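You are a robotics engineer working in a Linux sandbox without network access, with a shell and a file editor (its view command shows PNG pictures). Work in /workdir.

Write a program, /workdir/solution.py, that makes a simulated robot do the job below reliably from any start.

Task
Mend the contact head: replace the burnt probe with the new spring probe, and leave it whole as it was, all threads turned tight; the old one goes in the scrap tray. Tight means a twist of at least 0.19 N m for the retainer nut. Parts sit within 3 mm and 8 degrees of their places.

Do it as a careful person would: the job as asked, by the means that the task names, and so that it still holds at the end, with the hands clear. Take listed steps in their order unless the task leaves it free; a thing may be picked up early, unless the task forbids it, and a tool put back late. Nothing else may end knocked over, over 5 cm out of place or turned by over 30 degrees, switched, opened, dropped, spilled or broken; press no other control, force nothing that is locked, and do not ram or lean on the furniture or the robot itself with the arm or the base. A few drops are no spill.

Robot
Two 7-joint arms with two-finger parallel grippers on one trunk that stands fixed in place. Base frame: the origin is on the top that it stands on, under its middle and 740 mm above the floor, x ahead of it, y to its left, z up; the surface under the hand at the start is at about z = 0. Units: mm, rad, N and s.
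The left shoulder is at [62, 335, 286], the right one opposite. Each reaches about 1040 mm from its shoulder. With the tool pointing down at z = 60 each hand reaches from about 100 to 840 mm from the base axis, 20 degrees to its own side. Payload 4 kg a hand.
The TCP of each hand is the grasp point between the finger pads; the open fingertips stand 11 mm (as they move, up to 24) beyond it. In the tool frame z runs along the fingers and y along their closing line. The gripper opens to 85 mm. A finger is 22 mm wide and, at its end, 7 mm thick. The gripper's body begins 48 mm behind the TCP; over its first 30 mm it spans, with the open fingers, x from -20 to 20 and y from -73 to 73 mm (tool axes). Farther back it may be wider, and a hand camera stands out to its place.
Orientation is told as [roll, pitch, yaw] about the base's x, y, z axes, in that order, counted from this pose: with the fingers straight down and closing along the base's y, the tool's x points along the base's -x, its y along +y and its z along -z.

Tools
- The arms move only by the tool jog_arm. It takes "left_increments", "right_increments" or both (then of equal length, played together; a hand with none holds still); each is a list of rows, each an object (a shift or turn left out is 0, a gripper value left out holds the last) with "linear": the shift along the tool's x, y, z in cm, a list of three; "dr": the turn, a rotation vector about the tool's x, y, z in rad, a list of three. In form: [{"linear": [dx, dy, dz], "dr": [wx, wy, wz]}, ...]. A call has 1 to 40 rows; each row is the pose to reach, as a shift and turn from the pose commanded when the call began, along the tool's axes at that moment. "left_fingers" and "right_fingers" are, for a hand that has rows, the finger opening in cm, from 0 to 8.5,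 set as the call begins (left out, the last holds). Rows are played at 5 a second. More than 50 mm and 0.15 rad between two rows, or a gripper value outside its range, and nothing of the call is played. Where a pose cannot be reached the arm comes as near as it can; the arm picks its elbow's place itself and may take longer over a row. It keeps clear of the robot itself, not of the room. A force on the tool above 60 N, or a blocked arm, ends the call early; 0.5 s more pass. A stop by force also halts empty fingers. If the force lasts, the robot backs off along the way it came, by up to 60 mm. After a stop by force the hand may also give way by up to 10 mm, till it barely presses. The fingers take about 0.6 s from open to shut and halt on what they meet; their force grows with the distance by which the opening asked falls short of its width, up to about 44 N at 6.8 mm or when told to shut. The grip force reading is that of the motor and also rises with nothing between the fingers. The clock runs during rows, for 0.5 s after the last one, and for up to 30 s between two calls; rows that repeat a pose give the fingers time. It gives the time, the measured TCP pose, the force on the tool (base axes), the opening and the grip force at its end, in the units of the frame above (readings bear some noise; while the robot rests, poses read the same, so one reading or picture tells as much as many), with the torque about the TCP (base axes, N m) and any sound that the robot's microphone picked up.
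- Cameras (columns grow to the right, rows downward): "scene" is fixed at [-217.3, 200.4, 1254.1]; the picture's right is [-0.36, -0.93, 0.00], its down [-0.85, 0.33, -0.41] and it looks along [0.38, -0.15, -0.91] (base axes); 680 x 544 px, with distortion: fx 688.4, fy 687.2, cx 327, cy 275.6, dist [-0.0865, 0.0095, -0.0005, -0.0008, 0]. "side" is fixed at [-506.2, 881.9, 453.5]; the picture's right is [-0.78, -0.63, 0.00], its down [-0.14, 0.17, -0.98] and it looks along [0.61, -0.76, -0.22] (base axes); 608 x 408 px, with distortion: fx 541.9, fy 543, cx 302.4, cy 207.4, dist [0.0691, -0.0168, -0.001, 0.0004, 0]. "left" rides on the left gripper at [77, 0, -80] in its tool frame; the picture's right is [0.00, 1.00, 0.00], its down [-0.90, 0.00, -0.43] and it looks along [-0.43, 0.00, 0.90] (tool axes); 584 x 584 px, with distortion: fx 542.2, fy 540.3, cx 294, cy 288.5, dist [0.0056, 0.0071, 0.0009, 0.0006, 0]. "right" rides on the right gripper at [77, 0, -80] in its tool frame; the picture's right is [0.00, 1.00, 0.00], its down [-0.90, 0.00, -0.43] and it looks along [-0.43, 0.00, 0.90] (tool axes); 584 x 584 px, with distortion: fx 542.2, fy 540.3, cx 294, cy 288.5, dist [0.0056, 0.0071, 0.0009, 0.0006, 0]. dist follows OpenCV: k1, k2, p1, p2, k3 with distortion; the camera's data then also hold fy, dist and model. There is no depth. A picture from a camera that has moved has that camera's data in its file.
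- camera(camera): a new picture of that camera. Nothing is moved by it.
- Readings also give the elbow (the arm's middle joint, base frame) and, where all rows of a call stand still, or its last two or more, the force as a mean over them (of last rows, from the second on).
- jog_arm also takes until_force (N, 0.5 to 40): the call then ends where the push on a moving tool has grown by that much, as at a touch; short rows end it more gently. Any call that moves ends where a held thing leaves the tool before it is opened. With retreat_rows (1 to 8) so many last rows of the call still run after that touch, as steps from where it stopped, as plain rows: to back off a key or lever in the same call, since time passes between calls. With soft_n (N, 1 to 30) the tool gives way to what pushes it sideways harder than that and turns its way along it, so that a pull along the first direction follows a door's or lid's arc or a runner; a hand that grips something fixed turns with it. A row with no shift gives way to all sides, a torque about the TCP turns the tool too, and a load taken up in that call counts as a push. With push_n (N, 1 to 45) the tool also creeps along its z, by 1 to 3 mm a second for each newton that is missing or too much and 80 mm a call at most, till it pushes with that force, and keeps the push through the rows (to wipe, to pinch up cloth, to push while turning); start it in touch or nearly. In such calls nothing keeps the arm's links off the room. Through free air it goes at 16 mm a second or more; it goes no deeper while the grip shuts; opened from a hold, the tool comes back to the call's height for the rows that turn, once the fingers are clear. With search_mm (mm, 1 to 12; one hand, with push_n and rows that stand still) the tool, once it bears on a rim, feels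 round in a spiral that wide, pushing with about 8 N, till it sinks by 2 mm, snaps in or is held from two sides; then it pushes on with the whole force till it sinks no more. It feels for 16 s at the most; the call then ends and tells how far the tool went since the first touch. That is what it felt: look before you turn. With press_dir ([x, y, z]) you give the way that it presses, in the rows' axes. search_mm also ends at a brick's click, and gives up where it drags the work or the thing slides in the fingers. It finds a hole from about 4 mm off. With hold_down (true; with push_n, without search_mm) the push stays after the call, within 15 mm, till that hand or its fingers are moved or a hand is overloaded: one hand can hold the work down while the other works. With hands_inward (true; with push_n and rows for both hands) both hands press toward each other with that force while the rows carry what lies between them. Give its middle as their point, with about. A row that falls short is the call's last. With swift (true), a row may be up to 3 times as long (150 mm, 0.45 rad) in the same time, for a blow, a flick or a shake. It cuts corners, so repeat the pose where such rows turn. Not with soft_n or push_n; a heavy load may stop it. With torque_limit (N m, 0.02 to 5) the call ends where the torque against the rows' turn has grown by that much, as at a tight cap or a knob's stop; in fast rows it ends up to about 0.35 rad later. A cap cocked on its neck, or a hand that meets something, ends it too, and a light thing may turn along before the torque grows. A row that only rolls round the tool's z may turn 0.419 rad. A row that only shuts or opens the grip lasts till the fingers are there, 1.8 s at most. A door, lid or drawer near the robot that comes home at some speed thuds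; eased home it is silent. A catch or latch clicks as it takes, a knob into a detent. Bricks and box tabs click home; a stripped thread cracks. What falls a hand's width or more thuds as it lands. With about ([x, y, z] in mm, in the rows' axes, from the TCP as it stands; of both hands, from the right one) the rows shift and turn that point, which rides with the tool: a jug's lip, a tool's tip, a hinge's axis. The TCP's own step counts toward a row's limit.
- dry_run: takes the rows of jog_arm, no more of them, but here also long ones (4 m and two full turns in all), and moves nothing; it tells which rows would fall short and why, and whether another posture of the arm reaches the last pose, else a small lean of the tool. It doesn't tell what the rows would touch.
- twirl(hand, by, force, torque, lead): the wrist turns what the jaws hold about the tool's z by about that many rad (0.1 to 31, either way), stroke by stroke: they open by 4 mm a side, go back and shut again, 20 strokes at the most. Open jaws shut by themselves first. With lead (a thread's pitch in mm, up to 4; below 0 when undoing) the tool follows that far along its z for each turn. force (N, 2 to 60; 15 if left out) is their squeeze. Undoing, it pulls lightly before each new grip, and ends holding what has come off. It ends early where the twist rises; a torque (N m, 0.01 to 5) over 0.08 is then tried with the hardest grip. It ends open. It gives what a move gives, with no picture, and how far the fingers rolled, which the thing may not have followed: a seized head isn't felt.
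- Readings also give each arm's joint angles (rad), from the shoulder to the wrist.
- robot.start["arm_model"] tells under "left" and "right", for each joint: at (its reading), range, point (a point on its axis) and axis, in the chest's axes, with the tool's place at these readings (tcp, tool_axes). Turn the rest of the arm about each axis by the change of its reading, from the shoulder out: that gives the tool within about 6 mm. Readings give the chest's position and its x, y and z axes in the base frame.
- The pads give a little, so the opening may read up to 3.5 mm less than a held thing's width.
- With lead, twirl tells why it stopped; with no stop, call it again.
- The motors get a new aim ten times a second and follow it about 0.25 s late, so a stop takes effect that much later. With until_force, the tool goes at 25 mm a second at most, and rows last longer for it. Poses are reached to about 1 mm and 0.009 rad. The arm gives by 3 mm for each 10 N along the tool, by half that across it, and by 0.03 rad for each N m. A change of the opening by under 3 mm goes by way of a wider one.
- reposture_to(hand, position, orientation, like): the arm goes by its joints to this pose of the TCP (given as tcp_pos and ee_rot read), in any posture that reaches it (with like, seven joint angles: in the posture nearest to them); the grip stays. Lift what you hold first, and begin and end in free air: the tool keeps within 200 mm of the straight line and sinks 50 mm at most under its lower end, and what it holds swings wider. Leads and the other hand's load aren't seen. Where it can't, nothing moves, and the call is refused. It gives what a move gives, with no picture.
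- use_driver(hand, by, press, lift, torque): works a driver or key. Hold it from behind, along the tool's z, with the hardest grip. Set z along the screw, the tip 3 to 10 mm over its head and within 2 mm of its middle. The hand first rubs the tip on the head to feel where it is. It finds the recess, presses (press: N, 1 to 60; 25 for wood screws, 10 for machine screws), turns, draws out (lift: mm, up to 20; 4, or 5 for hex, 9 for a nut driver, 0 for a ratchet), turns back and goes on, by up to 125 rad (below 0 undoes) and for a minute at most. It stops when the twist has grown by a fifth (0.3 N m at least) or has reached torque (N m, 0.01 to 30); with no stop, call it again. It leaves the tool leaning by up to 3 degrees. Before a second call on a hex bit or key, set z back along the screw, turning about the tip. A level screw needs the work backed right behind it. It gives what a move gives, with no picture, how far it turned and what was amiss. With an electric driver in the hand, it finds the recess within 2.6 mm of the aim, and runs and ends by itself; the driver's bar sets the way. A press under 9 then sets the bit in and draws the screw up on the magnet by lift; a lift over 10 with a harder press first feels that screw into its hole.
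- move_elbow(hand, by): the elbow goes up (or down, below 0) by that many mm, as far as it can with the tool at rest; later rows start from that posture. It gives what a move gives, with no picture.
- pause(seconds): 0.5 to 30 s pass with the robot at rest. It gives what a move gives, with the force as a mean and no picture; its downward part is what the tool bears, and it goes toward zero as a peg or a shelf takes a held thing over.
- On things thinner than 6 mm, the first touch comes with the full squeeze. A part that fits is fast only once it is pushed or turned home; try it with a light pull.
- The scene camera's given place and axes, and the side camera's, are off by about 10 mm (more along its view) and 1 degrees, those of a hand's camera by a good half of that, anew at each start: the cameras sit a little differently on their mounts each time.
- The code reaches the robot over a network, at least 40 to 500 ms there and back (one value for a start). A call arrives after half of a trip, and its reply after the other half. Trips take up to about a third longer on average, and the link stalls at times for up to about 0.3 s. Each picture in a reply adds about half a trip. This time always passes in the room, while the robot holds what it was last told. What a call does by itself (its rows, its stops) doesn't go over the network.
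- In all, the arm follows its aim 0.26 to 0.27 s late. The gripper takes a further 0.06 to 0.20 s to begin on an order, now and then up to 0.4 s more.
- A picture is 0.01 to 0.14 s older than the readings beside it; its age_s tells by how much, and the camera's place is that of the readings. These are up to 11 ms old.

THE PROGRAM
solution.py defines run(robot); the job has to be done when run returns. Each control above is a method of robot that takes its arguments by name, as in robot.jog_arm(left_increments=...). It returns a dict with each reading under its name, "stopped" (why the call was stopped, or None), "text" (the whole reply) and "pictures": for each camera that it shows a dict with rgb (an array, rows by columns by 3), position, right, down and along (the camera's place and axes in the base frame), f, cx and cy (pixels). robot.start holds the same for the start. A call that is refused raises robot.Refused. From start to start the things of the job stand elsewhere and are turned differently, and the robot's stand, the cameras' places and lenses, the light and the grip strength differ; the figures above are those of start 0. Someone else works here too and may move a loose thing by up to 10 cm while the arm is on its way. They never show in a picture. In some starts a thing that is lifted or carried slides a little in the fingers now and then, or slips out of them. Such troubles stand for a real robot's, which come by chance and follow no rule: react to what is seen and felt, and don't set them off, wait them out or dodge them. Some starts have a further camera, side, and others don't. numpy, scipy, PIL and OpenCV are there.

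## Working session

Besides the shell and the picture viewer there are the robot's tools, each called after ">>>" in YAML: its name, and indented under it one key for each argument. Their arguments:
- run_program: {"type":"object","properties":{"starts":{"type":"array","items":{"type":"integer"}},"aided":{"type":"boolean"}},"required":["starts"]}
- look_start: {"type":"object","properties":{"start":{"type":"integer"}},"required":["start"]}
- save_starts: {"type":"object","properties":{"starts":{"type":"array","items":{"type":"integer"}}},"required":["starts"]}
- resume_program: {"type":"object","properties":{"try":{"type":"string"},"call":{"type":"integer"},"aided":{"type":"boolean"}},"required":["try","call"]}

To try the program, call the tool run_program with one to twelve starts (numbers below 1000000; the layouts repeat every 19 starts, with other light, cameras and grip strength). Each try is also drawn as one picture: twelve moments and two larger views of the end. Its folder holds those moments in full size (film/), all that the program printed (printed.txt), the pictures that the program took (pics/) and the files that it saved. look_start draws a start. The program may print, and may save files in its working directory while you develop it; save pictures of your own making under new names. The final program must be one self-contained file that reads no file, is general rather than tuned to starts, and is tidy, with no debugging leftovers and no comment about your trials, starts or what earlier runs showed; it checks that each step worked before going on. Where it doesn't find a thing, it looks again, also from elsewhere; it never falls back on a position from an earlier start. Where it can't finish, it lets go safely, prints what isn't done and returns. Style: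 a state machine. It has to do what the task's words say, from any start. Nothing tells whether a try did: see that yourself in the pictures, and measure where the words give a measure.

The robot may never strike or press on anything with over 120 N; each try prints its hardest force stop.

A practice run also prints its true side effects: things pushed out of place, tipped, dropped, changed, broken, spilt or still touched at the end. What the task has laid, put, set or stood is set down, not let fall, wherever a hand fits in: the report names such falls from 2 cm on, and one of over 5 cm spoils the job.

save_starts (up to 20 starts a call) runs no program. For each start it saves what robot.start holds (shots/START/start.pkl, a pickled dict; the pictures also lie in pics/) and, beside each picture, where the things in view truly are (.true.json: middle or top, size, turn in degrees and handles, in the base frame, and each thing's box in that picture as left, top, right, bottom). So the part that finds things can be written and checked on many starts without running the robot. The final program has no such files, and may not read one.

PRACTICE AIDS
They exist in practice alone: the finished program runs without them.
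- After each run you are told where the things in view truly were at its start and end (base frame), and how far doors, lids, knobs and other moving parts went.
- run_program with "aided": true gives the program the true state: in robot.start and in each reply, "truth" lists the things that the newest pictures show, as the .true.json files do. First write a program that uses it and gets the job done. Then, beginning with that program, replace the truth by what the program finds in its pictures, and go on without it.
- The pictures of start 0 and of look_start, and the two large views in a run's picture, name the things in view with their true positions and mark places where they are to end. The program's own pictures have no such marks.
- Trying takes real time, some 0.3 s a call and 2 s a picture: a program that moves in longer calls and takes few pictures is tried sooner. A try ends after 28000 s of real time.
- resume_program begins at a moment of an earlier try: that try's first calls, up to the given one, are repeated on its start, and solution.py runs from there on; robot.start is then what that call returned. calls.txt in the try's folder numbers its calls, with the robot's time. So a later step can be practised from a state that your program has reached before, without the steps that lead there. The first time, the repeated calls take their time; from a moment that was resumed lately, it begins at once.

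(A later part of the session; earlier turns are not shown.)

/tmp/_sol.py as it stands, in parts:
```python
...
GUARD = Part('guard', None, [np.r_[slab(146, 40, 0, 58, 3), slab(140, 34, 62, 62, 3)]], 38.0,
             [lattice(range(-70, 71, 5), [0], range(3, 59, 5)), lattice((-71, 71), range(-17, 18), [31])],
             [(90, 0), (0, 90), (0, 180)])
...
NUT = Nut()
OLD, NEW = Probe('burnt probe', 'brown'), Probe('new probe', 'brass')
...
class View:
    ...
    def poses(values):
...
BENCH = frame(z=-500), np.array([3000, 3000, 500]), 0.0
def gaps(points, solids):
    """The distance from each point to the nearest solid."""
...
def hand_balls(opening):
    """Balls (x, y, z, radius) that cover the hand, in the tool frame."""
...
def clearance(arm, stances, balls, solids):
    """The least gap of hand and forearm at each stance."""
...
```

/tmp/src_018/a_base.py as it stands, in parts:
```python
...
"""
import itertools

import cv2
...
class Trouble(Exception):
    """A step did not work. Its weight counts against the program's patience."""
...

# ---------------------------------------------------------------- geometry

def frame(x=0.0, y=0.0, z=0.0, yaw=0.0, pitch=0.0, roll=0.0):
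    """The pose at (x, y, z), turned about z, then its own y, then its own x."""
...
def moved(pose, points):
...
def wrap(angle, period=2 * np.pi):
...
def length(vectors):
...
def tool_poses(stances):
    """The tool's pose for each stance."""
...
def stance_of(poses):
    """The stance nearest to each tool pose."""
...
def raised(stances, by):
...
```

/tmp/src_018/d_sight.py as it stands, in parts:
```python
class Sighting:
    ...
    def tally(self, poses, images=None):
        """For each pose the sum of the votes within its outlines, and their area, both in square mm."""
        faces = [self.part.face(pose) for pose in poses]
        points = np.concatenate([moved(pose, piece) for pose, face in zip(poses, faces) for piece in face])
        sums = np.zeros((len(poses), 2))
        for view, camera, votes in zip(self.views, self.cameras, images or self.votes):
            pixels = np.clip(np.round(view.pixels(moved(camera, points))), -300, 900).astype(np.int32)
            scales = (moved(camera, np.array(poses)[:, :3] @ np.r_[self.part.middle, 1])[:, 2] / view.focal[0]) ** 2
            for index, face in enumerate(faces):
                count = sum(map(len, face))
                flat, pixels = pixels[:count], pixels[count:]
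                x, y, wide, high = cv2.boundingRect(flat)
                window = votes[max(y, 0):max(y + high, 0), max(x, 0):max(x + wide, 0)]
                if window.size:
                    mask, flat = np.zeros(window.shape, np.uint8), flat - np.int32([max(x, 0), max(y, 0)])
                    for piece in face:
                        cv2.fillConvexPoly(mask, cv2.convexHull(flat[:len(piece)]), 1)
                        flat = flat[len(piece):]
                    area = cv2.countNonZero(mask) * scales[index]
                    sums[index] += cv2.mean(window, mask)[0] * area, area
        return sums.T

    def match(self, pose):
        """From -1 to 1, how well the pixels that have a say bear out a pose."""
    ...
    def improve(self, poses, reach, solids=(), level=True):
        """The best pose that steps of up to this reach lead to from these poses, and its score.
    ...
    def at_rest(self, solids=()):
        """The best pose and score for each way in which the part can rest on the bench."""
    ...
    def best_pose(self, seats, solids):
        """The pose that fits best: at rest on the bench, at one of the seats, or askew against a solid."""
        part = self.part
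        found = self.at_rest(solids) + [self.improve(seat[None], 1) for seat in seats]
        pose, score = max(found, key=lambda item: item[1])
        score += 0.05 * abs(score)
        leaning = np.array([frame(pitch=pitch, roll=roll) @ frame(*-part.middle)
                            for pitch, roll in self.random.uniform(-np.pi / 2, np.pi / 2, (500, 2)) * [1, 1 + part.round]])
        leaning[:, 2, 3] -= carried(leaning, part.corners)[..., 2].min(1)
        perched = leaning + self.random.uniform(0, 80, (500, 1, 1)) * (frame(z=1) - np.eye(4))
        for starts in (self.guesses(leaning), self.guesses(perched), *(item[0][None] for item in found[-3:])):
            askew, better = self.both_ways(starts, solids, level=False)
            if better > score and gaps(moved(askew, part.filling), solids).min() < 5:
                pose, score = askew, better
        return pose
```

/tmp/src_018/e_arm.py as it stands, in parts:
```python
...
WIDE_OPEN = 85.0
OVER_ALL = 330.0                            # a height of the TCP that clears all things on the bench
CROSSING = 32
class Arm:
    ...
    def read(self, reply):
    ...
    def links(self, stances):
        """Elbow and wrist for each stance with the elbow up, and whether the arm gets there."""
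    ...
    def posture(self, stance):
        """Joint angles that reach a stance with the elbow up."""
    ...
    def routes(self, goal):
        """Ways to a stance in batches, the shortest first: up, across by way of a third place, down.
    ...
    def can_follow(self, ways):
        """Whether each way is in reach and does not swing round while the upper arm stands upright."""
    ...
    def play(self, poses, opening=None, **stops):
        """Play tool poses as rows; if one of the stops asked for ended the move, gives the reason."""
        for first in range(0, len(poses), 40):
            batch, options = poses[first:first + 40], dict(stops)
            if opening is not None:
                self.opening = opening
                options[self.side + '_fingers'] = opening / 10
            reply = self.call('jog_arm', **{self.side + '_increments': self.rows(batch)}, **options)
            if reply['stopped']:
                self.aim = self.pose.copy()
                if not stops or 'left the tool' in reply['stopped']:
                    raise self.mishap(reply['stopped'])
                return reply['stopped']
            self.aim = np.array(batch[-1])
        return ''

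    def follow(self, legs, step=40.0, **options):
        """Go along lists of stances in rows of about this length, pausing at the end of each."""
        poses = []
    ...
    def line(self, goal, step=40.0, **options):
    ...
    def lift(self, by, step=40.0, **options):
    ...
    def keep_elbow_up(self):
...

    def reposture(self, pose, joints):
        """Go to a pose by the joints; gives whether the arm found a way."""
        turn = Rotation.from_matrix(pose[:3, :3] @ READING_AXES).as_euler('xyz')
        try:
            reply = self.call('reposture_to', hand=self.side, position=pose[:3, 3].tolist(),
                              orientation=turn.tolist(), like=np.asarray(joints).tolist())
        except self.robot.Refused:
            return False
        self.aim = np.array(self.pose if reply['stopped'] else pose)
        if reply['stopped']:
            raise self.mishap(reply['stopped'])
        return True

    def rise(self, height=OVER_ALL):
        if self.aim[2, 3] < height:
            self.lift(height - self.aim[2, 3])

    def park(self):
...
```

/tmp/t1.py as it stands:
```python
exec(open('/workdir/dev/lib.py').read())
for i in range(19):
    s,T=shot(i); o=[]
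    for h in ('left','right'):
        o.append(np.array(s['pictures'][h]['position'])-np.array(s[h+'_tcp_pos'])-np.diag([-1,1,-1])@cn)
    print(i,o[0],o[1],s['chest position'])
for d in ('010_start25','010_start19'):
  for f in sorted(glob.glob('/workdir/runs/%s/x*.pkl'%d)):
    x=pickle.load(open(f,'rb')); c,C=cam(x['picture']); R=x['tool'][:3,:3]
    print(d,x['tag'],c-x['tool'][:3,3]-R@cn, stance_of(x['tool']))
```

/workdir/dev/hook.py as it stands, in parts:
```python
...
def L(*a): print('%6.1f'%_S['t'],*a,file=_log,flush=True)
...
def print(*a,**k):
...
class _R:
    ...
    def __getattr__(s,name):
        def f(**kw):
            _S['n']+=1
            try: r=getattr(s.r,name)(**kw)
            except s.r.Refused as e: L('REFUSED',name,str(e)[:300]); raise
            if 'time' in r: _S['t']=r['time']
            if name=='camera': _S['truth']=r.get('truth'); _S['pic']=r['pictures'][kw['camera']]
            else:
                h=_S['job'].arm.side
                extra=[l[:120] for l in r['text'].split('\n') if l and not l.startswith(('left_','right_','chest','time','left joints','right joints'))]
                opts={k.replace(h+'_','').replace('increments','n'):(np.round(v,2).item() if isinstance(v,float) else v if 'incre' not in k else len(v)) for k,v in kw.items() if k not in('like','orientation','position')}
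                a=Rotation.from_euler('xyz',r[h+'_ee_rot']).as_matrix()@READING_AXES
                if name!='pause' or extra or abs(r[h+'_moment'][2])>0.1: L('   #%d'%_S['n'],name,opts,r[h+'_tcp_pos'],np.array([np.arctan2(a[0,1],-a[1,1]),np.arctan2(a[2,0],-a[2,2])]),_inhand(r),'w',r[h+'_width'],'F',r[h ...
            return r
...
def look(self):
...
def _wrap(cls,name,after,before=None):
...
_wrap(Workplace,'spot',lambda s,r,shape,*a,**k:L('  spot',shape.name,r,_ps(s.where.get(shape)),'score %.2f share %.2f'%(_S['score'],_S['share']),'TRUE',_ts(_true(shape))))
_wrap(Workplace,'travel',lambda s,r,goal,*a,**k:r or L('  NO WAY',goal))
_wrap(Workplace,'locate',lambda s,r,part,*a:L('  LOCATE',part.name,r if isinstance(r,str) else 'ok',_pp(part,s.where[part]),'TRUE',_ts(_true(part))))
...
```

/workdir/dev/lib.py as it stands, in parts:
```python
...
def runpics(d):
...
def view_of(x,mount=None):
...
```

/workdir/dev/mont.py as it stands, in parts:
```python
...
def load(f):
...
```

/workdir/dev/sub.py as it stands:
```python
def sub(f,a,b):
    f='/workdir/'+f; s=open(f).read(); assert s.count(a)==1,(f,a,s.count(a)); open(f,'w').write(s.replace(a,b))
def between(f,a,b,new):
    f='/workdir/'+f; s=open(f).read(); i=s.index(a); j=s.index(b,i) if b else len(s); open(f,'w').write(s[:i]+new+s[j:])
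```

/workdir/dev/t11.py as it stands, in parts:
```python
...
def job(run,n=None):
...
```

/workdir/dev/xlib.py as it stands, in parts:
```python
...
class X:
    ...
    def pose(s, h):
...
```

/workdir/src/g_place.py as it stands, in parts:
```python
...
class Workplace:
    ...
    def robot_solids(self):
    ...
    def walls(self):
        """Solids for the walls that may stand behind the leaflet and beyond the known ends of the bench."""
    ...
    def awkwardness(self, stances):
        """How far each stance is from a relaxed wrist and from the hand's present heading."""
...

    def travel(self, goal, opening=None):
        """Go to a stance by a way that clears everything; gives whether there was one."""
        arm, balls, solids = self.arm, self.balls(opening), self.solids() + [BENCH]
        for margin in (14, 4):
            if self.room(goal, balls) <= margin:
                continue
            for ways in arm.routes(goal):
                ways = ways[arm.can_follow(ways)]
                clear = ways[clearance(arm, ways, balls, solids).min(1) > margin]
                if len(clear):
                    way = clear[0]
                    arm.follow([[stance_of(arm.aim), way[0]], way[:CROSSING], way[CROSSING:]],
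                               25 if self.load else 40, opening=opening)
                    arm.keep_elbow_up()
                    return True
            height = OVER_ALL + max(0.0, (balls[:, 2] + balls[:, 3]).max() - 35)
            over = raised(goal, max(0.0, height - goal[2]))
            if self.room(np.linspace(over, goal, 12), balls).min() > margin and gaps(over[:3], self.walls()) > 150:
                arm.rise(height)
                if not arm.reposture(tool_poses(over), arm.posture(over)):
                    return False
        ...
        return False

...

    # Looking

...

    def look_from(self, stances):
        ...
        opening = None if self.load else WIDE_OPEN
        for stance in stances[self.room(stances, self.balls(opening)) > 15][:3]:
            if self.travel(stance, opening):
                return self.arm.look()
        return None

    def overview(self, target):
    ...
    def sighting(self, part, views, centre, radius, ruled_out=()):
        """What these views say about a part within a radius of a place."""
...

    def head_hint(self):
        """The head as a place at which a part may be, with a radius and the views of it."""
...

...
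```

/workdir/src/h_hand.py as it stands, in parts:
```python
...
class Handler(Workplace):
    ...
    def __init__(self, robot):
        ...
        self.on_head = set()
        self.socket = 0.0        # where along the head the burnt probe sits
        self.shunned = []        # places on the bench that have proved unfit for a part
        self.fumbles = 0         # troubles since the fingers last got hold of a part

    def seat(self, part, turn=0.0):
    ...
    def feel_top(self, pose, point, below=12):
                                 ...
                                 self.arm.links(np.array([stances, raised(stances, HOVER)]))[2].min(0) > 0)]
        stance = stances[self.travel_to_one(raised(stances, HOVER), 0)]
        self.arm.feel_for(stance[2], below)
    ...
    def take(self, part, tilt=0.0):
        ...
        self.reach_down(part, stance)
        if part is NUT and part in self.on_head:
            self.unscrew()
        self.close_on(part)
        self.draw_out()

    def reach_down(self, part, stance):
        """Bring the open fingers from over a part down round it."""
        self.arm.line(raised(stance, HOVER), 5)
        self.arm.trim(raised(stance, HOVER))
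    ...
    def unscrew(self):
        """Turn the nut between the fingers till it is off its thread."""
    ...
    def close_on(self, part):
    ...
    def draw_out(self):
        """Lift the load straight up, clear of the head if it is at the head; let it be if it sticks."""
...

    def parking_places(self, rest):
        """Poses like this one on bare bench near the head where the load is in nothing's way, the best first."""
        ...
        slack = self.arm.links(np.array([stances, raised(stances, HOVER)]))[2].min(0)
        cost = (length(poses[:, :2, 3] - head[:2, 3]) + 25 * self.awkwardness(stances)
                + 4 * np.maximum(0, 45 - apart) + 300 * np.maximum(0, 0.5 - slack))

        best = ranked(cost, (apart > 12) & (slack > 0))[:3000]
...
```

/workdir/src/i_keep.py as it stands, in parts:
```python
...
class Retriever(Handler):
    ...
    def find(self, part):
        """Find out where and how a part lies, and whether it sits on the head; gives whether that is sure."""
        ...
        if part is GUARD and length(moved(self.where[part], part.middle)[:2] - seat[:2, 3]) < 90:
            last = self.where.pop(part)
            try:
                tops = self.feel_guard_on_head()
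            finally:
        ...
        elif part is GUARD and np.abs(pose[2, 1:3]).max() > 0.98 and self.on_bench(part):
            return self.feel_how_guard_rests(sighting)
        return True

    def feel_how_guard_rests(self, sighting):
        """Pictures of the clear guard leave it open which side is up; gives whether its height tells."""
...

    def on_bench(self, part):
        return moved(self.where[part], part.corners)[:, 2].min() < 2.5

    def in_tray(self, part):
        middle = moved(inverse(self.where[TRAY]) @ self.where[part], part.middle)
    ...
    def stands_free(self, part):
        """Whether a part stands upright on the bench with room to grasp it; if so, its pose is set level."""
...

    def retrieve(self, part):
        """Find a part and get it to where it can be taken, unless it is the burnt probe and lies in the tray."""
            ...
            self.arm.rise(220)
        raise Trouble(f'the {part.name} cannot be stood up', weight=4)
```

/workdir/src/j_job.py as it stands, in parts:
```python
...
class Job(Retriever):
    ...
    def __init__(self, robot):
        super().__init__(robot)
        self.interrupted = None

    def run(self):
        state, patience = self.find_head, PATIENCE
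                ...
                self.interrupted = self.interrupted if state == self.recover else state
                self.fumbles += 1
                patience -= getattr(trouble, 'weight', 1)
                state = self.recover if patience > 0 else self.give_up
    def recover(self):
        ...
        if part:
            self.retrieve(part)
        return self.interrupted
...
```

```bash
cd /workdir; cat > /tmp/p.py <<'E'
exec(open('/workdir/dev/sub.py').read())
sub('src/a_base.py','''# ---------------------------------------------------------------- geometry
''','''class NoWay(Trouble):
    def __init__(self):
        super().__init__('there is no clear way for the hand')


# ---------------------------------------------------------------- geometry
''')
sub('src/e_arm.py','''        """Play tool poses as rows; if one of the stops asked for ended the move, gives the reason."""
''','''        """Play tool poses as rows, as far as they are in reach; if a stop that was asked for ends them, gives it."""
''')
sub('src/e_arm.py','''                return reply['stopped']
            self.aim = np.array(batch[-1])
''','''                return reply['stopped']
            if 'out of reach' in reply['text']:
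                self.aim = self.pose.copy()
                break
            self.aim = np.array(batch[-1])
''')
sub('src/e_arm.py','''    def reposture(self, pose, joints):''','''    def unwind(self):
        """Roll the wrist back from the end of its range, where twirling leaves it."""
        back = self.roll_sense * (np.clip(self.joints[6], -1.2, 1.2) - self.joints[6])
        self.play([self.aim @ frame(yaw=turn) for turn in np.linspace(0, back, 16)])
        self.keep_elbow_up()

    def reposture(self, pose, joints):''')
sub('src/e_arm.py','''        if self.aim[2, 3] < height:
            self.lift(height - self.aim[2, 3])
''','''        """Go up to a height: straight as far as the arm reaches, and then slanting toward its shoulder."""
        for slant in (0, 0.8):
            stance = stance_of(self.aim)
            azimuth, rest = self.azimuth(stance), height - stance[2]
            if rest > 1:
                self.line(stance + rest * np.array([-slant * np.cos(azimuth), -slant * np.sin(azimuth), 1, 0, 0]))

    def is_at(self, stance):
        return length(self.stance[:3] - stance[:3]) < 8 and length(wrap(self.stance[3:] - stance[3:])) < 0.06
''')

between('src/g_place.py','    def travel(self, goal','    # Looking','''    def go_low(self, goal, opening, margin):
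        """Go to a stance by a way among the things on the bench; gives whether the hand got there."""
        arm, balls, solids = self.arm, self.balls(opening), self.solids() + [BENCH]
        if arm.joints[5] < 0 and not self.load:   # the wrist has flipped over, which only going high mends
            return False
        for ways in arm.routes(goal):
            ways = ways[arm.can_follow(ways)]
            clear = ways[clearance(arm, ways, balls, solids).min(1) > margin]
            if len(clear):
                way = clear[0]
                arm.follow([[stance_of(arm.aim), way[0]], way[:CROSSING], way[CROSSING:]],
                           25 if self.load else 40, opening=opening)
                arm.keep_elbow_up()
                return arm.is_at(goal)
        return False

    def go_high(self, goal, opening, margin):
        """The like by a way over everything, on which the arm takes up a new posture."""
        arm, balls = self.arm, self.balls(opening)
        height = OVER_ALL + max(0.0, (balls[:, 2] + balls[:, 3]).max() - 35)
        over = raised(goal, max(0.0, height - goal[2]))
        if self.room(np.linspace(over, goal, 12), balls).min() <= margin or gaps(over[:3], self.walls()) < 150:
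            return False
        arm.rise(height)
        if arm.stance[2] > height - 20 and arm.reposture(tool_poses(over), arm.posture(over)):
            arm.line(goal, opening=opening)
        return arm.is_at(goal)

    def travel(self, stances, opening=None):
        """Go to the first of these stances that can be got to, with a load by a low way if any has one; gives its index."""
        indices, margins, manners = range(min(len(stances), 6)), (14, 4), (self.go_low, self.go_high)
        tries = list(itertools.product(indices, margins, manners))
        if self.load:
            tries.sort(key=lambda item: item[2] == self.go_high)
        for index, margin, go in tries:
            if self.room(stances[index], self.balls(opening)) > margin and go(stances[index], opening, margin):
                return index
        raise NoWay()

''')
sub('src/g_place.py','''        for stance in stances[self.room(stances, self.balls(opening)) > 15][:3]:
            if self.travel(stance, opening):
                return self.arm.look()
        return None
''','''        try:
            self.travel(stances[self.room(stances, self.balls(opening)) > 15][:3], opening)
        except NoWay:
            return None
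        return self.arm.look()
''')
import re
for f in ('h_hand','i_keep','j_job'):
    p='/workdir/src/%s.py'%f; s=open(p).read(); open(p,'w').write(s.replace('travel_to_one','travel'))
sub('src/h_hand.py','''        self.close_on(part)
        self.draw_out()

    def reach_down''','''        self.close_on(part)
        self.draw_out()
        if screwed:
            self.arm.unwind()

    def reach_down''')
sub('src/h_hand.py','''        if part is NUT and part in self.on_head:
            self.unscrew()
''','''        screwed = part is NUT and part in self.on_head
        if screwed:
            self.unscrew()
''')
sub('src/h_hand.py','''    def parking_places(self, rest):''','''    def remoteness(self, places):
        """How hard it is for an upright hand to look and work over each of these places."""
        stances = np.array([np.c_[places + [0, 0, 150], self.arm.azimuth(places) + twist, np.zeros(len(places))]
                            for twist in (-1.6, 0, 1.6)])
        room = clearance(self.arm, stances, hand_balls(WIDE_OPEN), self.robot_solids()).min(0)
        return 2 * np.maximum(0, 60 - room) + 500 * np.maximum(0, 0.3 - self.arm.links(stances)[2].min(0))

    def parking_places(self, rest):''')
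sub('src/h_hand.py','''        cost = (length(poses[:, :2, 3] - head[:2, 3]) + 25 * self.awkwardness(stances)
                + 4 * np.maximum(0, 45 - apart) + 300 * np.maximum(0, 0.5 - slack))
''','''        cost = (np.repeat(length(places - head[:3, 3]) + self.remoteness(places), len(turns))
                + 25 * self.awkwardness(stances) + 4 * np.maximum(0, 45 - apart) + 300 * np.maximum(0, 0.5 - slack))
''')
sub('dev/hook.py',"""_wrap(Workplace,'travel',lambda s,r,goal,*a,**k:r or L('  NO WAY',goal))""","""_wrap(Workplace,'travel',lambda s,r,goals,*a,**k:r and L('  NO WAY' if r=='RAISED' else '  WAY %d'%r,len(goals),goals[:1]))
_wrap(Workplace,'go_high',lambda s,r,goal,*a,**k:r and L('  HIGH',s.load and s.load.name))""")
sub('dev/hook.py',"np.array(r[h+'_joint angles'])[[1,2,6]]","np.array(r[h+'_joint angles'])[[1,2,5,6]]")
E
python3 /tmp/p.py; ./build.sh; cat dev/data.py | head -30
```

```text
2099 solution.py
import sys, glob, pickle, json, numpy as np, cv2
from scipy.spatial.transform import Rotation as Rot
np.set_printoptions(precision=2,suppress=True,linewidth=180)
Cn=Rot.from_matrix(np.array([[0,1,0],[-0.9026,0,-0.4305],[-0.4305,0,0.9026]]).T).as_matrix(); cn=np.array([77,0,-80.])
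def cam(p):
    return np.array(p['position'],float), Rot.from_matrix(np.array([p['right'],p['down'],p['along']]).T).as_matrix()
def load010():
    out={}
    for d in sorted(glob.glob('/workdir/runs/010_start*')):
        xs=[pickle.load(open(f,'rb')) for f in sorted(glob.glob(d+'/x*.pkl'))]
        ds=[];Es=[]
        for x in xs:
            c,C=cam(x['picture']); R=x['tool'][:3,:3]
            ds.append(c-x['tool'][:3,3]-R@cn); Es.append(Rot.from_matrix(C@(R@Cn).T).as_rotvec())
        dd=np.median(ds,0); E=Rot.from_rotvec(np.median(Es,0)).as_matrix()
        for x in xs:
            c,C=cam(x['picture']); T=np.eye(4); T[:3,:3]=E.T@C@Cn.T; T[:3,3]=c-dd-T[:3,:3]@cn; x['tool']=T; x['off']=(dd,np.median(Es,0))
        out[int(d.split('start')[1])]=xs
    return out
def shot(i):
    s=pickle.load(open(f'/workdir/shots/{i}/start.pkl','rb')); T={}
    for f in glob.glob(f'/workdir/shots/{i}/pics/*.true.json'):
        t=json.load(open(f)); t=t['things'] if isinstance(t,dict) else t
        for x in t:
            if 'centre' in x and (x['name']!='spring probe' or x['centre'][2]<30): T[x['name']]=x
    return s,T
```

```bash
cd /workdir; cat > /tmp/p.py <<'E'
exec(open('/workdir/dev/sub.py').read())
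sub('src/g_place.py','''        if arm.joints[5] < 0 and not self.load:   # the wrist has flipped over, which only going high mends
            return False
''','')
between('src/g_place.py','    def travel(self, stances','        for index, margin, go in tries','''    def travel(self, stances, opening=None):
        """Go to one of these stances, an early one if it can be got to; gives its index.

        A load is carried low if at all possible. An empty hand whose wrist has flipped over goes high to mend that.
        """
        indices = [index for index in (0, 1, 2, 4, 8, 20, 60) if index < len(stances)]
        tries = list(itertools.product(indices, (14, 4), (self.go_low, self.go_high)))
        if self.load or self.arm.joints[5] < 0:
            tries.sort(key=lambda item: item[2] == (self.go_high if self.load else self.go_low))
''')
sub('src/g_place.py','''        last = self.where.pop(part)
        try:
            for centre''','''        seats = [self.where[part]] * self.on_bench(part) + seats
        last = self.where.pop(part)
        try:
            for centre''')
sub('src/i_keep.py','''    def on_bench(self, part):
        return moved(self.where[part], part.corners)[:, 2].min() < 2.5

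''','')
sub('src/g_place.py','''    def head_hint(self):''','''    def on_bench(self, part):
        return bool(moved(self.where[part], part.corners)[:, 2].min() < 2.5)

    def head_hint(self):''')
sub('src/d_sight.py','found[-3:]','found[-4:]')
sub('src/a_base.py','import itertools\n','import collections\nimport contextlib\nimport itertools\n')
sub('src/h_hand.py','''        self.socket = 0.0        # where along the head the burnt probe sits
        self.shunned = []        # places on the bench that have proved unfit for a part
        self.fumbles = 0         # troubles since the fingers last got hold of a part
''','''        self.socket = 0.0                            # where along the head the burnt probe sits
        self.shunned = collections.deque(maxlen=3)   # places on the bench that have lately proved unfit for a part
        self.fumbles = 0                             # troubles since the fingers last got hold of a part
''')
sub('src/i_keep.py','''            return self.feel_how_guard_rests(sighting)
''','''            with contextlib.suppress(NoWay):
                return self.feel_how_guard_rests(sighting)
''')
between('src/i_keep.py','    def retrieve(self, part):',"        raise Trouble(f'the {part.name} cannot",'''    def try_remedies(self, part, remedies):
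        """Apply the first of these remedies for which there is room and a way; gives whether there was one."""
        for remedy in remedies:
            try:
                if remedy(part):
                    return True
            except NoWay:
                if self.load:
                    raise
        return False

    def retrieve(self, part, blocked):
        """Find a part and get it to where it can be taken, unless it is the burnt probe and lies in the tray.

        A part to which the way was blocked is moved in any case, and one that stays a riddle is nudged first.
        """
        riddle = self.fumbles % 3 == 0 and self.fumbles > 0
        for _ in range(8):
            riddle |= not self.find(part)
            if part in self.on_head or part is OLD and self.in_tray(part):
                return
            if self.stands_free(part) and not (riddle or blocked):
                return
            if not self.try_remedies(part, [self.nudge] * riddle + [self.topple, self.tumble, self.make_room, self.nudge]):
                break
            riddle = blocked = False
            self.arm.rise(220)
''')
sub('src/j_job.py','''        self.interrupted = None

''','''        self.interrupted = None   # the state in which there last was trouble
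        self.blocked = False      # whether that was for want of a way for the empty hand

''')
sub('src/j_job.py','''                self.fumbles += 1
''','''                self.blocked = isinstance(trouble, NoWay) and not self.load
                self.fumbles += 1
''')
sub('src/j_job.py','self.retrieve(part)','self.retrieve(part, self.blocked)')
E
python3 /tmp/p.py; ./build.sh
cat > /tmp/x.py <<'E'
import sys; sys.argv=['x','none']
exec(open('/workdir/dev/t11.py').read())
j,x=job('019_start108',425); P=runpics('019_start108'); ns=[n for n in P if 410<n<=425]; print(ns)
j.on_head.discard(GUARD); j.where.pop(GUARD,None)
S=j.sighting(GUARD,[view_of(P[n]) for n in ns],[-134,172],128)
last=frame(-115.2,175.2,73,np.radians(-178),np.pi/2)@frame(z=-31)
for p,s in S.at_rest(j.solids())+[S.improve(last[None],1)]: print(moved(p,GUARD.middle),p[2,:3],s,S.match(p))
p=S.best_pose([last],j.solids()); print(moved(p,GUARD.middle))
E
python3 /tmp/x.py
```

```text
2121 solution.py
[418, 422, 425]
[-140.99  182.76   31.  ] [0. 0. 1.] 9873.052611066041 0.7575787216590668
[-115.42  175.2    73.  ] [-1.  0.  0.] 10546.228329808488 0.9988822158868548
[-142.87  175.2    20.  ] [0. 1. 0.] 13120.418735768682 0.7152341468855219
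[-140.81  182.29   31.  ] [ 0.  0. -1.] 10019.54690393608 0.7608519002138971
[-115.42  175.6    73.  ] [-1.  0.  0.] 10577.08792299252 0.9992819520460344
[-143.62  175.21   20.  ]
```

```bash
cd /workdir; (python3 dev/t1.py '013*' 'guard,nut' > /tmp/old1.txt 2>&1 &  python3 dev/t1.py '013*' 'retainer,burnt probe' > /tmp/old2.txt 2>&1; wait); cat > /tmp/p.py <<'E'
exec(open('/workdir/dev/sub.py').read())
sub('src/d_sight.py','''            scales = (moved(camera, np.array(poses)[:, :3] @ np.r_[self.part.middle, 1])[:, 2] / view.focal[0]) ** 2
''','''            scale = (length(moved(camera, [*self.centre, self.part.middle[2]])) / view.focal[0]) ** 2
''')
sub('src/d_sight.py','* scales[index]','* scale')
sub('src/d_sight.py','both in square mm."""','both in square mm at the place."""')
E
python3 /tmp/p.py; python3 /tmp/x.py; (python3 dev/t1.py '013*' 'guard,nut' > /tmp/new1.txt 2>&1 &  sleep 3; python3 dev/t1.py '013*' 'retainer,burnt probe' > /tmp/new2.txt 2>&1; wait); paste -d'|' <(cat /tmp/old1.txt /tmp/old2.txt | cut -c1-66) <(cat /tmp/new1.txt /tmp/new2.txt| cut -c9-66)
```

```text
[418, 422, 425]
[-140.8   183.36   31.  ] [0. 0. 1.] 9783.034881642574 0.7569052869423661
[-114.81  175.83   73.  ] [-1.  0.  0.] 13641.198940646173 0.9971670128726885
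[-141.95  175.21   20.  ] [0. 1. 0.] 12280.88821575433 0.7085482436536104
[-140.14  183.35   31.  ] [ 0.  0. -1.] 9922.421210901302 0.7543071053414382
[-115.15  175.72   73.  ] [-1.  0.  0.] 13644.900313423504 0.9979694029195524
[-115.05  175.09   73.  ]
Still running in the background as job /tmp/bash_jobs.1000/cedcf4a4dc8d (pid 8784).
```

```bash
ls /tmp/bash_jobs.1000/cedcf4a4dc8d; cat /tmp/bash_jobs.1000/cedcf4a4dc8d/stdout | tail -60; cat /tmp/bash_jobs.1000/cedcf4a4dc8d/rc
```

```text
pid
stderr
stdout
waiter
[418, 422, 425]
[-140.8   183.36   31.  ] [0. 0. 1.] 9783.034881642574 0.7569052869423661
[-114.81  175.83   73.  ] [-1.  0.  0.] 13641.198940646173 0.9971670128726885
[-141.95  175.21   20.  ] [0. 1. 0.] 12280.88821575433 0.7085482436536104
[-140.14  183.35   31.  ] [ 0.  0. -1.] 9922.421210901302 0.7543071053414382
[-115.15  175.72   73.  ] [-1.  0.  0.] 13644.900313423504 0.9979694029195524
[-115.05  175.09   73.  ]cat: /tmp/bash_jobs.1000/cedcf4a4dc8d/rc: No such file or directory
```

```bash
cd /workdir; cat build.sh; wc -l src/*; cat src/a_base.py src/b_parts.py
```

```text
#!/bin/bash
cd /workdir
cat src/?_*.py > solution.py
for f in "$@"; do cat dev/$f.py >> solution.py; done
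python3 -c "import ast;ast.parse(open('/workdir/solution.py').read())" && wc -l solution.py
    96 src/a_base.py
   183 src/b_parts.py
   135 src/c_view.py
   192 src/d_fit.py
   124 src/d_sight.py
   280 src/e_arm.py
    85 src/f_space.py
   252 src/g_place.py
   249 src/h_hand.py
   246 src/i_keep.py
   279 src/j_job.py
  2121 total
"""Mend the contact head: swap its burnt probe for the new one and close it again.

Units are mm, rad and N. A pose is a 4 x 4 matrix in the base frame, whose
z = 0 is the bench top. A part's own frame has its origin in the middle of its
underside, x along its length and z up. A stance is a tool pose with a level
closing line, given as (x, y, z, heading, tilt): the heading is the side on
which the hand camera stands, and the tilt swings the fingers toward that side.
"""
import collections
import contextlib
import itertools

import cv2
import numpy as np
from scipy.optimize import least_squares
from scipy.spatial.transform import Rotation


class Trouble(Exception):
    """A step did not work. Its weight counts against the program's patience."""

    def __init__(self, reason, weight=1):
        super().__init__(reason)
        self.weight = weight


class NoWay(Trouble):
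    def __init__(self):
        super().__init__('there is no clear way for the hand')


# ---------------------------------------------------------------- geometry

def frame(x=0.0, y=0.0, z=0.0, yaw=0.0, pitch=0.0, roll=0.0):
    """The pose at (x, y, z), turned about z, then its own y, then its own x."""
    pose = np.eye(4)
    pose[:3, :3] = Rotation.from_euler('ZYX', [yaw, pitch, roll]).as_matrix()
    pose[:3, 3] = x, y, z
    return pose


def moved(pose, points):
    return np.asarray(points, float) @ pose[:3, :3].T + pose[:3, 3]


def carried(poses, points):
    """The same points moved by each of several poses."""
    return np.tensordot(poses[..., :3, :], np.c_[points, np.ones(len(points))], (-1, -1)).swapaxes(-1, -2)


def inverse(pose):
    return np.linalg.inv(pose)


def wrap(angle, period=2 * np.pi):
    return (angle + period / 2) % period - period / 2


def yaw_of(pose):
    return np.arctan2(pose[1, 0], pose[0, 0])


def length(vectors):
    return np.linalg.norm(vectors, axis=-1)


def ranked(costs, usable):
    """The indices of the usable entries, the cheapest first."""
    order = np.argsort(costs, kind='stable')
    return order[usable[order]]


def tool_poses(stances):
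    """The tool's pose for each stance."""
    stances = np.asarray(stances, float)
    ch, sh = np.cos(stances[..., 3]), np.sin(stances[..., 3])
    ct, st = np.cos(stances[..., 4]), np.sin(stances[..., 4])
    poses = np.zeros(stances.shape[:-1] + (4, 4))
    poses[..., :3, 0] = np.stack([ch * ct, sh * ct, st], -1)
    poses[..., :2, 1] = np.stack([sh, -ch], -1)
    poses[..., :3, 2] = np.stack([ch * st, sh * st, -ct], -1)
    poses[..., :3, 3] = stances[..., :3]
    poses[..., 3, 3] = 1
    return poses


def stance_of(poses):
    """The stance nearest to each tool pose."""
    return np.concatenate([poses[..., :3, 3], np.arctan2(poses[..., 0, 1:2], -poses[..., 1, 1:2]),
                           np.arctan2(poses[..., 2, 0:1], -poses[..., 2, 2:3])], -1)


def raised(stances, by):
    return np.asarray(stances, float) + np.array([0, 0, by, 0, 0])


# ---------------------------------------------------------------- the things of the job

FINGER_PLAY = 22.0   # how much wider than a part the fingers open for it


def prism(outline, bottom, top):
    return np.array([[x, y, z] for z in (bottom, top) for x, y in outline], float)


def slab(long, wide, bottom, top, chamfer=0.0):
    a, b = long / 2, wide / 2
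    corner = [(a, b - chamfer), (a - chamfer, b)] if chamfer else [(a, b)]
    return prism([(x * i, y * j) for x, y in corner for i in (1, -1) for j in (1, -1)], bottom, top)


def drum(radius, bottom, top, x=0.0, y=0.0):
    angles = np.linspace(0, 2 * np.pi, 24, endpoint=False)
    return prism(np.c_[x + radius * np.cos(angles), y + radius * np.sin(angles)], bottom, top)


def lattice(xs, ys, zs):
    return np.array(list(itertools.product(xs, ys, zs)), float)


class Shape:
    """A thing as a few convex pieces, and the colour that tells it from the bench.

    A solid is (pose, half sizes, rounding): a box that the hand has to keep clear of.
    """

    root = np.array([0, 0, 12.0])   # the solids reach this far into what they stand on

    def __init__(self, name, colour, pieces):
        self.name, self.colour, self.pieces = name, colour, pieces
        self.bounds = [(piece.min(0), piece.max(0)) for piece in pieces]
        self.corners = np.concatenate(pieces)
        self.size = np.ptp(self.corners, axis=0)
        self.middle = np.array([0, 0, self.size[2] / 2])
        self.round = abs(self.size[0] - self.size[1]) < 0.1

    def at(self, pose):
        return [moved(pose, piece) for piece in self.pieces]

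    def face(self, pose):
        """The pieces that show in the shape's colour at this pose."""
        return self.pieces

    def solids(self, pose):
        return [(pose @ frame(*(low + high - self.root) / 2), (high - low + self.root) / 2, 0.0) for low, high in self.bounds]


class Part(Shape):
    """A shape that is handled.

    tips: how far over its underside the fingers end when it stands upright.
    holds: where the pads find a hold when they close along its y, and along its z.
    leans: the (pitch, roll) in degrees at which it also rests on the bench, the easiest to set upright first.
    """

    root = np.zeros(3)

    def __init__(self, name, colour, pieces, tips, holds, leans):
        super().__init__(name, colour, pieces)
        self.tips, self.holds = tips, dict(zip((1, 2), holds))
        self.width, self.opening = self.size[1], self.size[1] + FINGER_PLAY
        self.ribs = self.corners[::3] if self.round else np.concatenate([self.corners * [k, 1, 1] for k in (1, 0.6, 0.2)])
        between = np.concatenate([np.linspace(piece[:, None], piece, 13).reshape(-1, 3) for piece in pieces])
        self.filling = between[np.unique(np.round(between * 16 / self.size.max()), axis=0, return_index=True)[1]]
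        turns = [frame(pitch=pitch, roll=roll) @ frame(*-self.middle) for pitch, roll in np.radians([(0, 0), *leans])]
        self.rests = [frame(z=-moved(turn, self.corners)[:, 2].min()) @ turn for turn in turns]

    def turned(self, pose, yaw=0.0, roll=0.0):
        """A pose turned about the part's own middle."""
        return pose @ frame(*self.middle, yaw, 0, roll) @ frame(*-self.middle)

    def likeness(self, pose, known):
        """Of the poses with the same outline as this one, the nearest to a known pose; if round, one with y level."""
        if self.round:
            return self.turned(pose, np.arctan2(pose[2, 1], pose[2, 0]))
        return max((self.turned(pose, yaw, roll) for yaw in (0, np.pi) for roll in (0, np.pi)),
                   key=lambda twin: twin[:3, 2] @ known[:3, 2] + 0.3 * twin[:3, 0] @ known[:3, 0])

    def pinched(self, grip):
        """The pose in the tool frame that closing pads make of this one, and the axis that they close along."""
        axis = 2 if abs(grip[1, 2]) > 0.7 else 1
        if self.round and axis == 1:
            grip = self.turned(grip, np.arctan2(-grip[1, 0], grip[1, 1]))
        turn = np.eye(4)
        turn[:3, :3] = Rotation.from_rotvec(np.cross(grip[:3, axis], [0, np.sign(grip[1, axis]), 0])).as_matrix()
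        middle = moved(grip, self.middle)
        return frame(middle[0], 0, middle[2]) @ turn @ frame(*-middle) @ grip, axis


class Probe(Part):
    def __init__(self, name, colour):
        super().__init__(name, colour, [drum(6, 0, 30), np.r_[drum(2.5, 30, 43), drum(1, 46, 46)]], 17.5,
                         [lattice([0], [0], range(1, 30)), lattice((-2, 2), (-2, 2), [23])], [(90, 0)])


class Nut(Part):
    """A knurled drum on a collar. Where it does not face upward it mirrors the bench, and so does not show."""

    def __init__(self):
        super().__init__('nut', 'grey', [drum(7.7, 0, 10), drum(12, 10, 23)], 9.3,
                         [lattice([0], [0], range(11, 23)), lattice(range(-6, 7, 3), range(-6, 7, 3), [11.5])],
                         [(67, 0), (90, 0), (180, 0)])
        self.top, self.underside = [drum(12, 23, 23)], [self.pieces[0], drum(12, 10, 10)]

    def face(self, pose):
        up = pose[2, :3]
        if abs(up[2]) > 0.95:
            return self.top if up[2] > 0 else self.underside
        return [piece[(piece[:, :2] @ up[:2] > -3) | (up[2] * (piece[:, 2] - piece[:, 2].mean()) > 1)]
                for piece in self.pieces]


class Tray(Shape):
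    FLOOR = 4.0

    def __init__(self):
        super().__init__('scrap tray', 'orange', [slab(130, 100, 0, 30, 6)])
        self.walls = ([slab(10, 102, 0, 30) + [x, 0, 0] for x in (-61, 61)]
                      + [slab(132, 10, 0, 30) + [0, y, 0] for y in (-46, 46)])

    def solids(self, pose):
        return ([(pose @ frame(x), np.array([4, 50, 30]), 0.0) for x in (-61, 61)]
                + [(pose @ frame(0, y), np.array([65, 4, 30]), 0.0) for y in (-46, 46)]
                + [(pose, np.array([65, 50, self.FLOOR]), 0.0)])


class Leaflet(Shape):
    """A sheet that leans back from its front edge, the local x axis, onto a leg."""

    LEAN = 0.47

    def __init__(self):
        self.sheet = frame(roll=-self.LEAN)
        super().__init__('leaflet', 'paper', [moved(self.sheet, slab(420, 1, 0, 297))])
        self.wedge = np.r_[self.corners, slab(430, 200, 0, 0) + [0, 97, 0]]

    def solids(self, pose):
        return [(pose @ self.sheet @ frame(0, 1, 148), np.array([210, 2, 149]), 0.0),
                (pose @ frame(0, 140, 80), np.array([210, 55, 80]), 0.0),
                (pose @ frame(0, 105, 10), np.array([210, 90, 10]), 0.0)]


GUARD = Part('guard', None, [np.r_[slab(146, 40, 0, 58, 3), slab(140, 34, 62, 62, 3)]], 38.0,
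             [lattice(range(-70, 71, 5), [0], range(3, 59, 5)), lattice((-71, 71), range(-17, 18), [31])],
             [(90, 0), (0, 90), (0, 180)])
RETAINER = Part('retainer', 'green', [slab(130, 24, 0, 10, 4)], 1.8,
                [lattice(range(-60, 61, 3), [0], (2, 5, 8)), lattice(range(-60, 61, 4), (-9, -3, 3, 9), [5])], [(0, 90)])
NUT = Nut()
OLD, NEW = Probe('burnt probe', 'brown'), Probe('new probe', 'brass')
TRAY = Tray()
BLOCK = Shape('spares block', 'paper', [slab(60, 44, 0, 16)])
HEAD = Shape('contact head', 'thing', [slab(208, 72, 0, 10, 6), slab(156, 52, 10, 40, 3),
                                       slab(136, 32, 40, 46, 3), slab(16, 92, 14, 30), drum(4, 46, 80)])
LEAFLET = Leaflet()

SOCKETS = (-52.0, -26.0, 26.0, 52.0)                                     # along the head
SEATED = [Probe('probe', 'brass') for _ in SOCKETS]
SEATS = {GUARD: 40.0, NUT: 72.0, RETAINER: 62.0, OLD: 32.0, NEW: 32.0}   # heights on the head
NUT_ON_STUD = 79.5                                                       # its height before the thread has caught
BOLTS = [drum(4.8, 11.2, 11.2, x, y) for x in (-92.0, 92.0) for y in (-24.0, 24.0)]


def with_leaflet(*shapes):
    return {shape: shape.pieces for shape in shapes} | {LEAFLET: [LEAFLET.wedge]}


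def with_shadow(pieces):
    """Pieces, and the ring of shadow that lies round their foot."""
    foot = np.array([point for point in np.concatenate(pieces) if point[2] < 15]) * [1, 1, 0]
    return [*pieces, (foot[:, None] + drum(10, 0, 3)[::4]).reshape(-1, 3)]


# For each part, the things whose colour may be taken for it, and the pieces of them to leave out of a search.
LOOKALIKES = {GUARD: {shape: with_shadow(pieces)
                      for shape, pieces in with_leaflet(HEAD, RETAINER, NUT, OLD, NEW, TRAY, BLOCK, *SEATED).items()},
              NUT: with_leaflet(HEAD, BLOCK, GUARD), RETAINER: with_leaflet(),
              OLD: with_leaflet(*SEATED) | {TRAY: TRAY.walls}, NEW: with_leaflet(*SEATED)}
```

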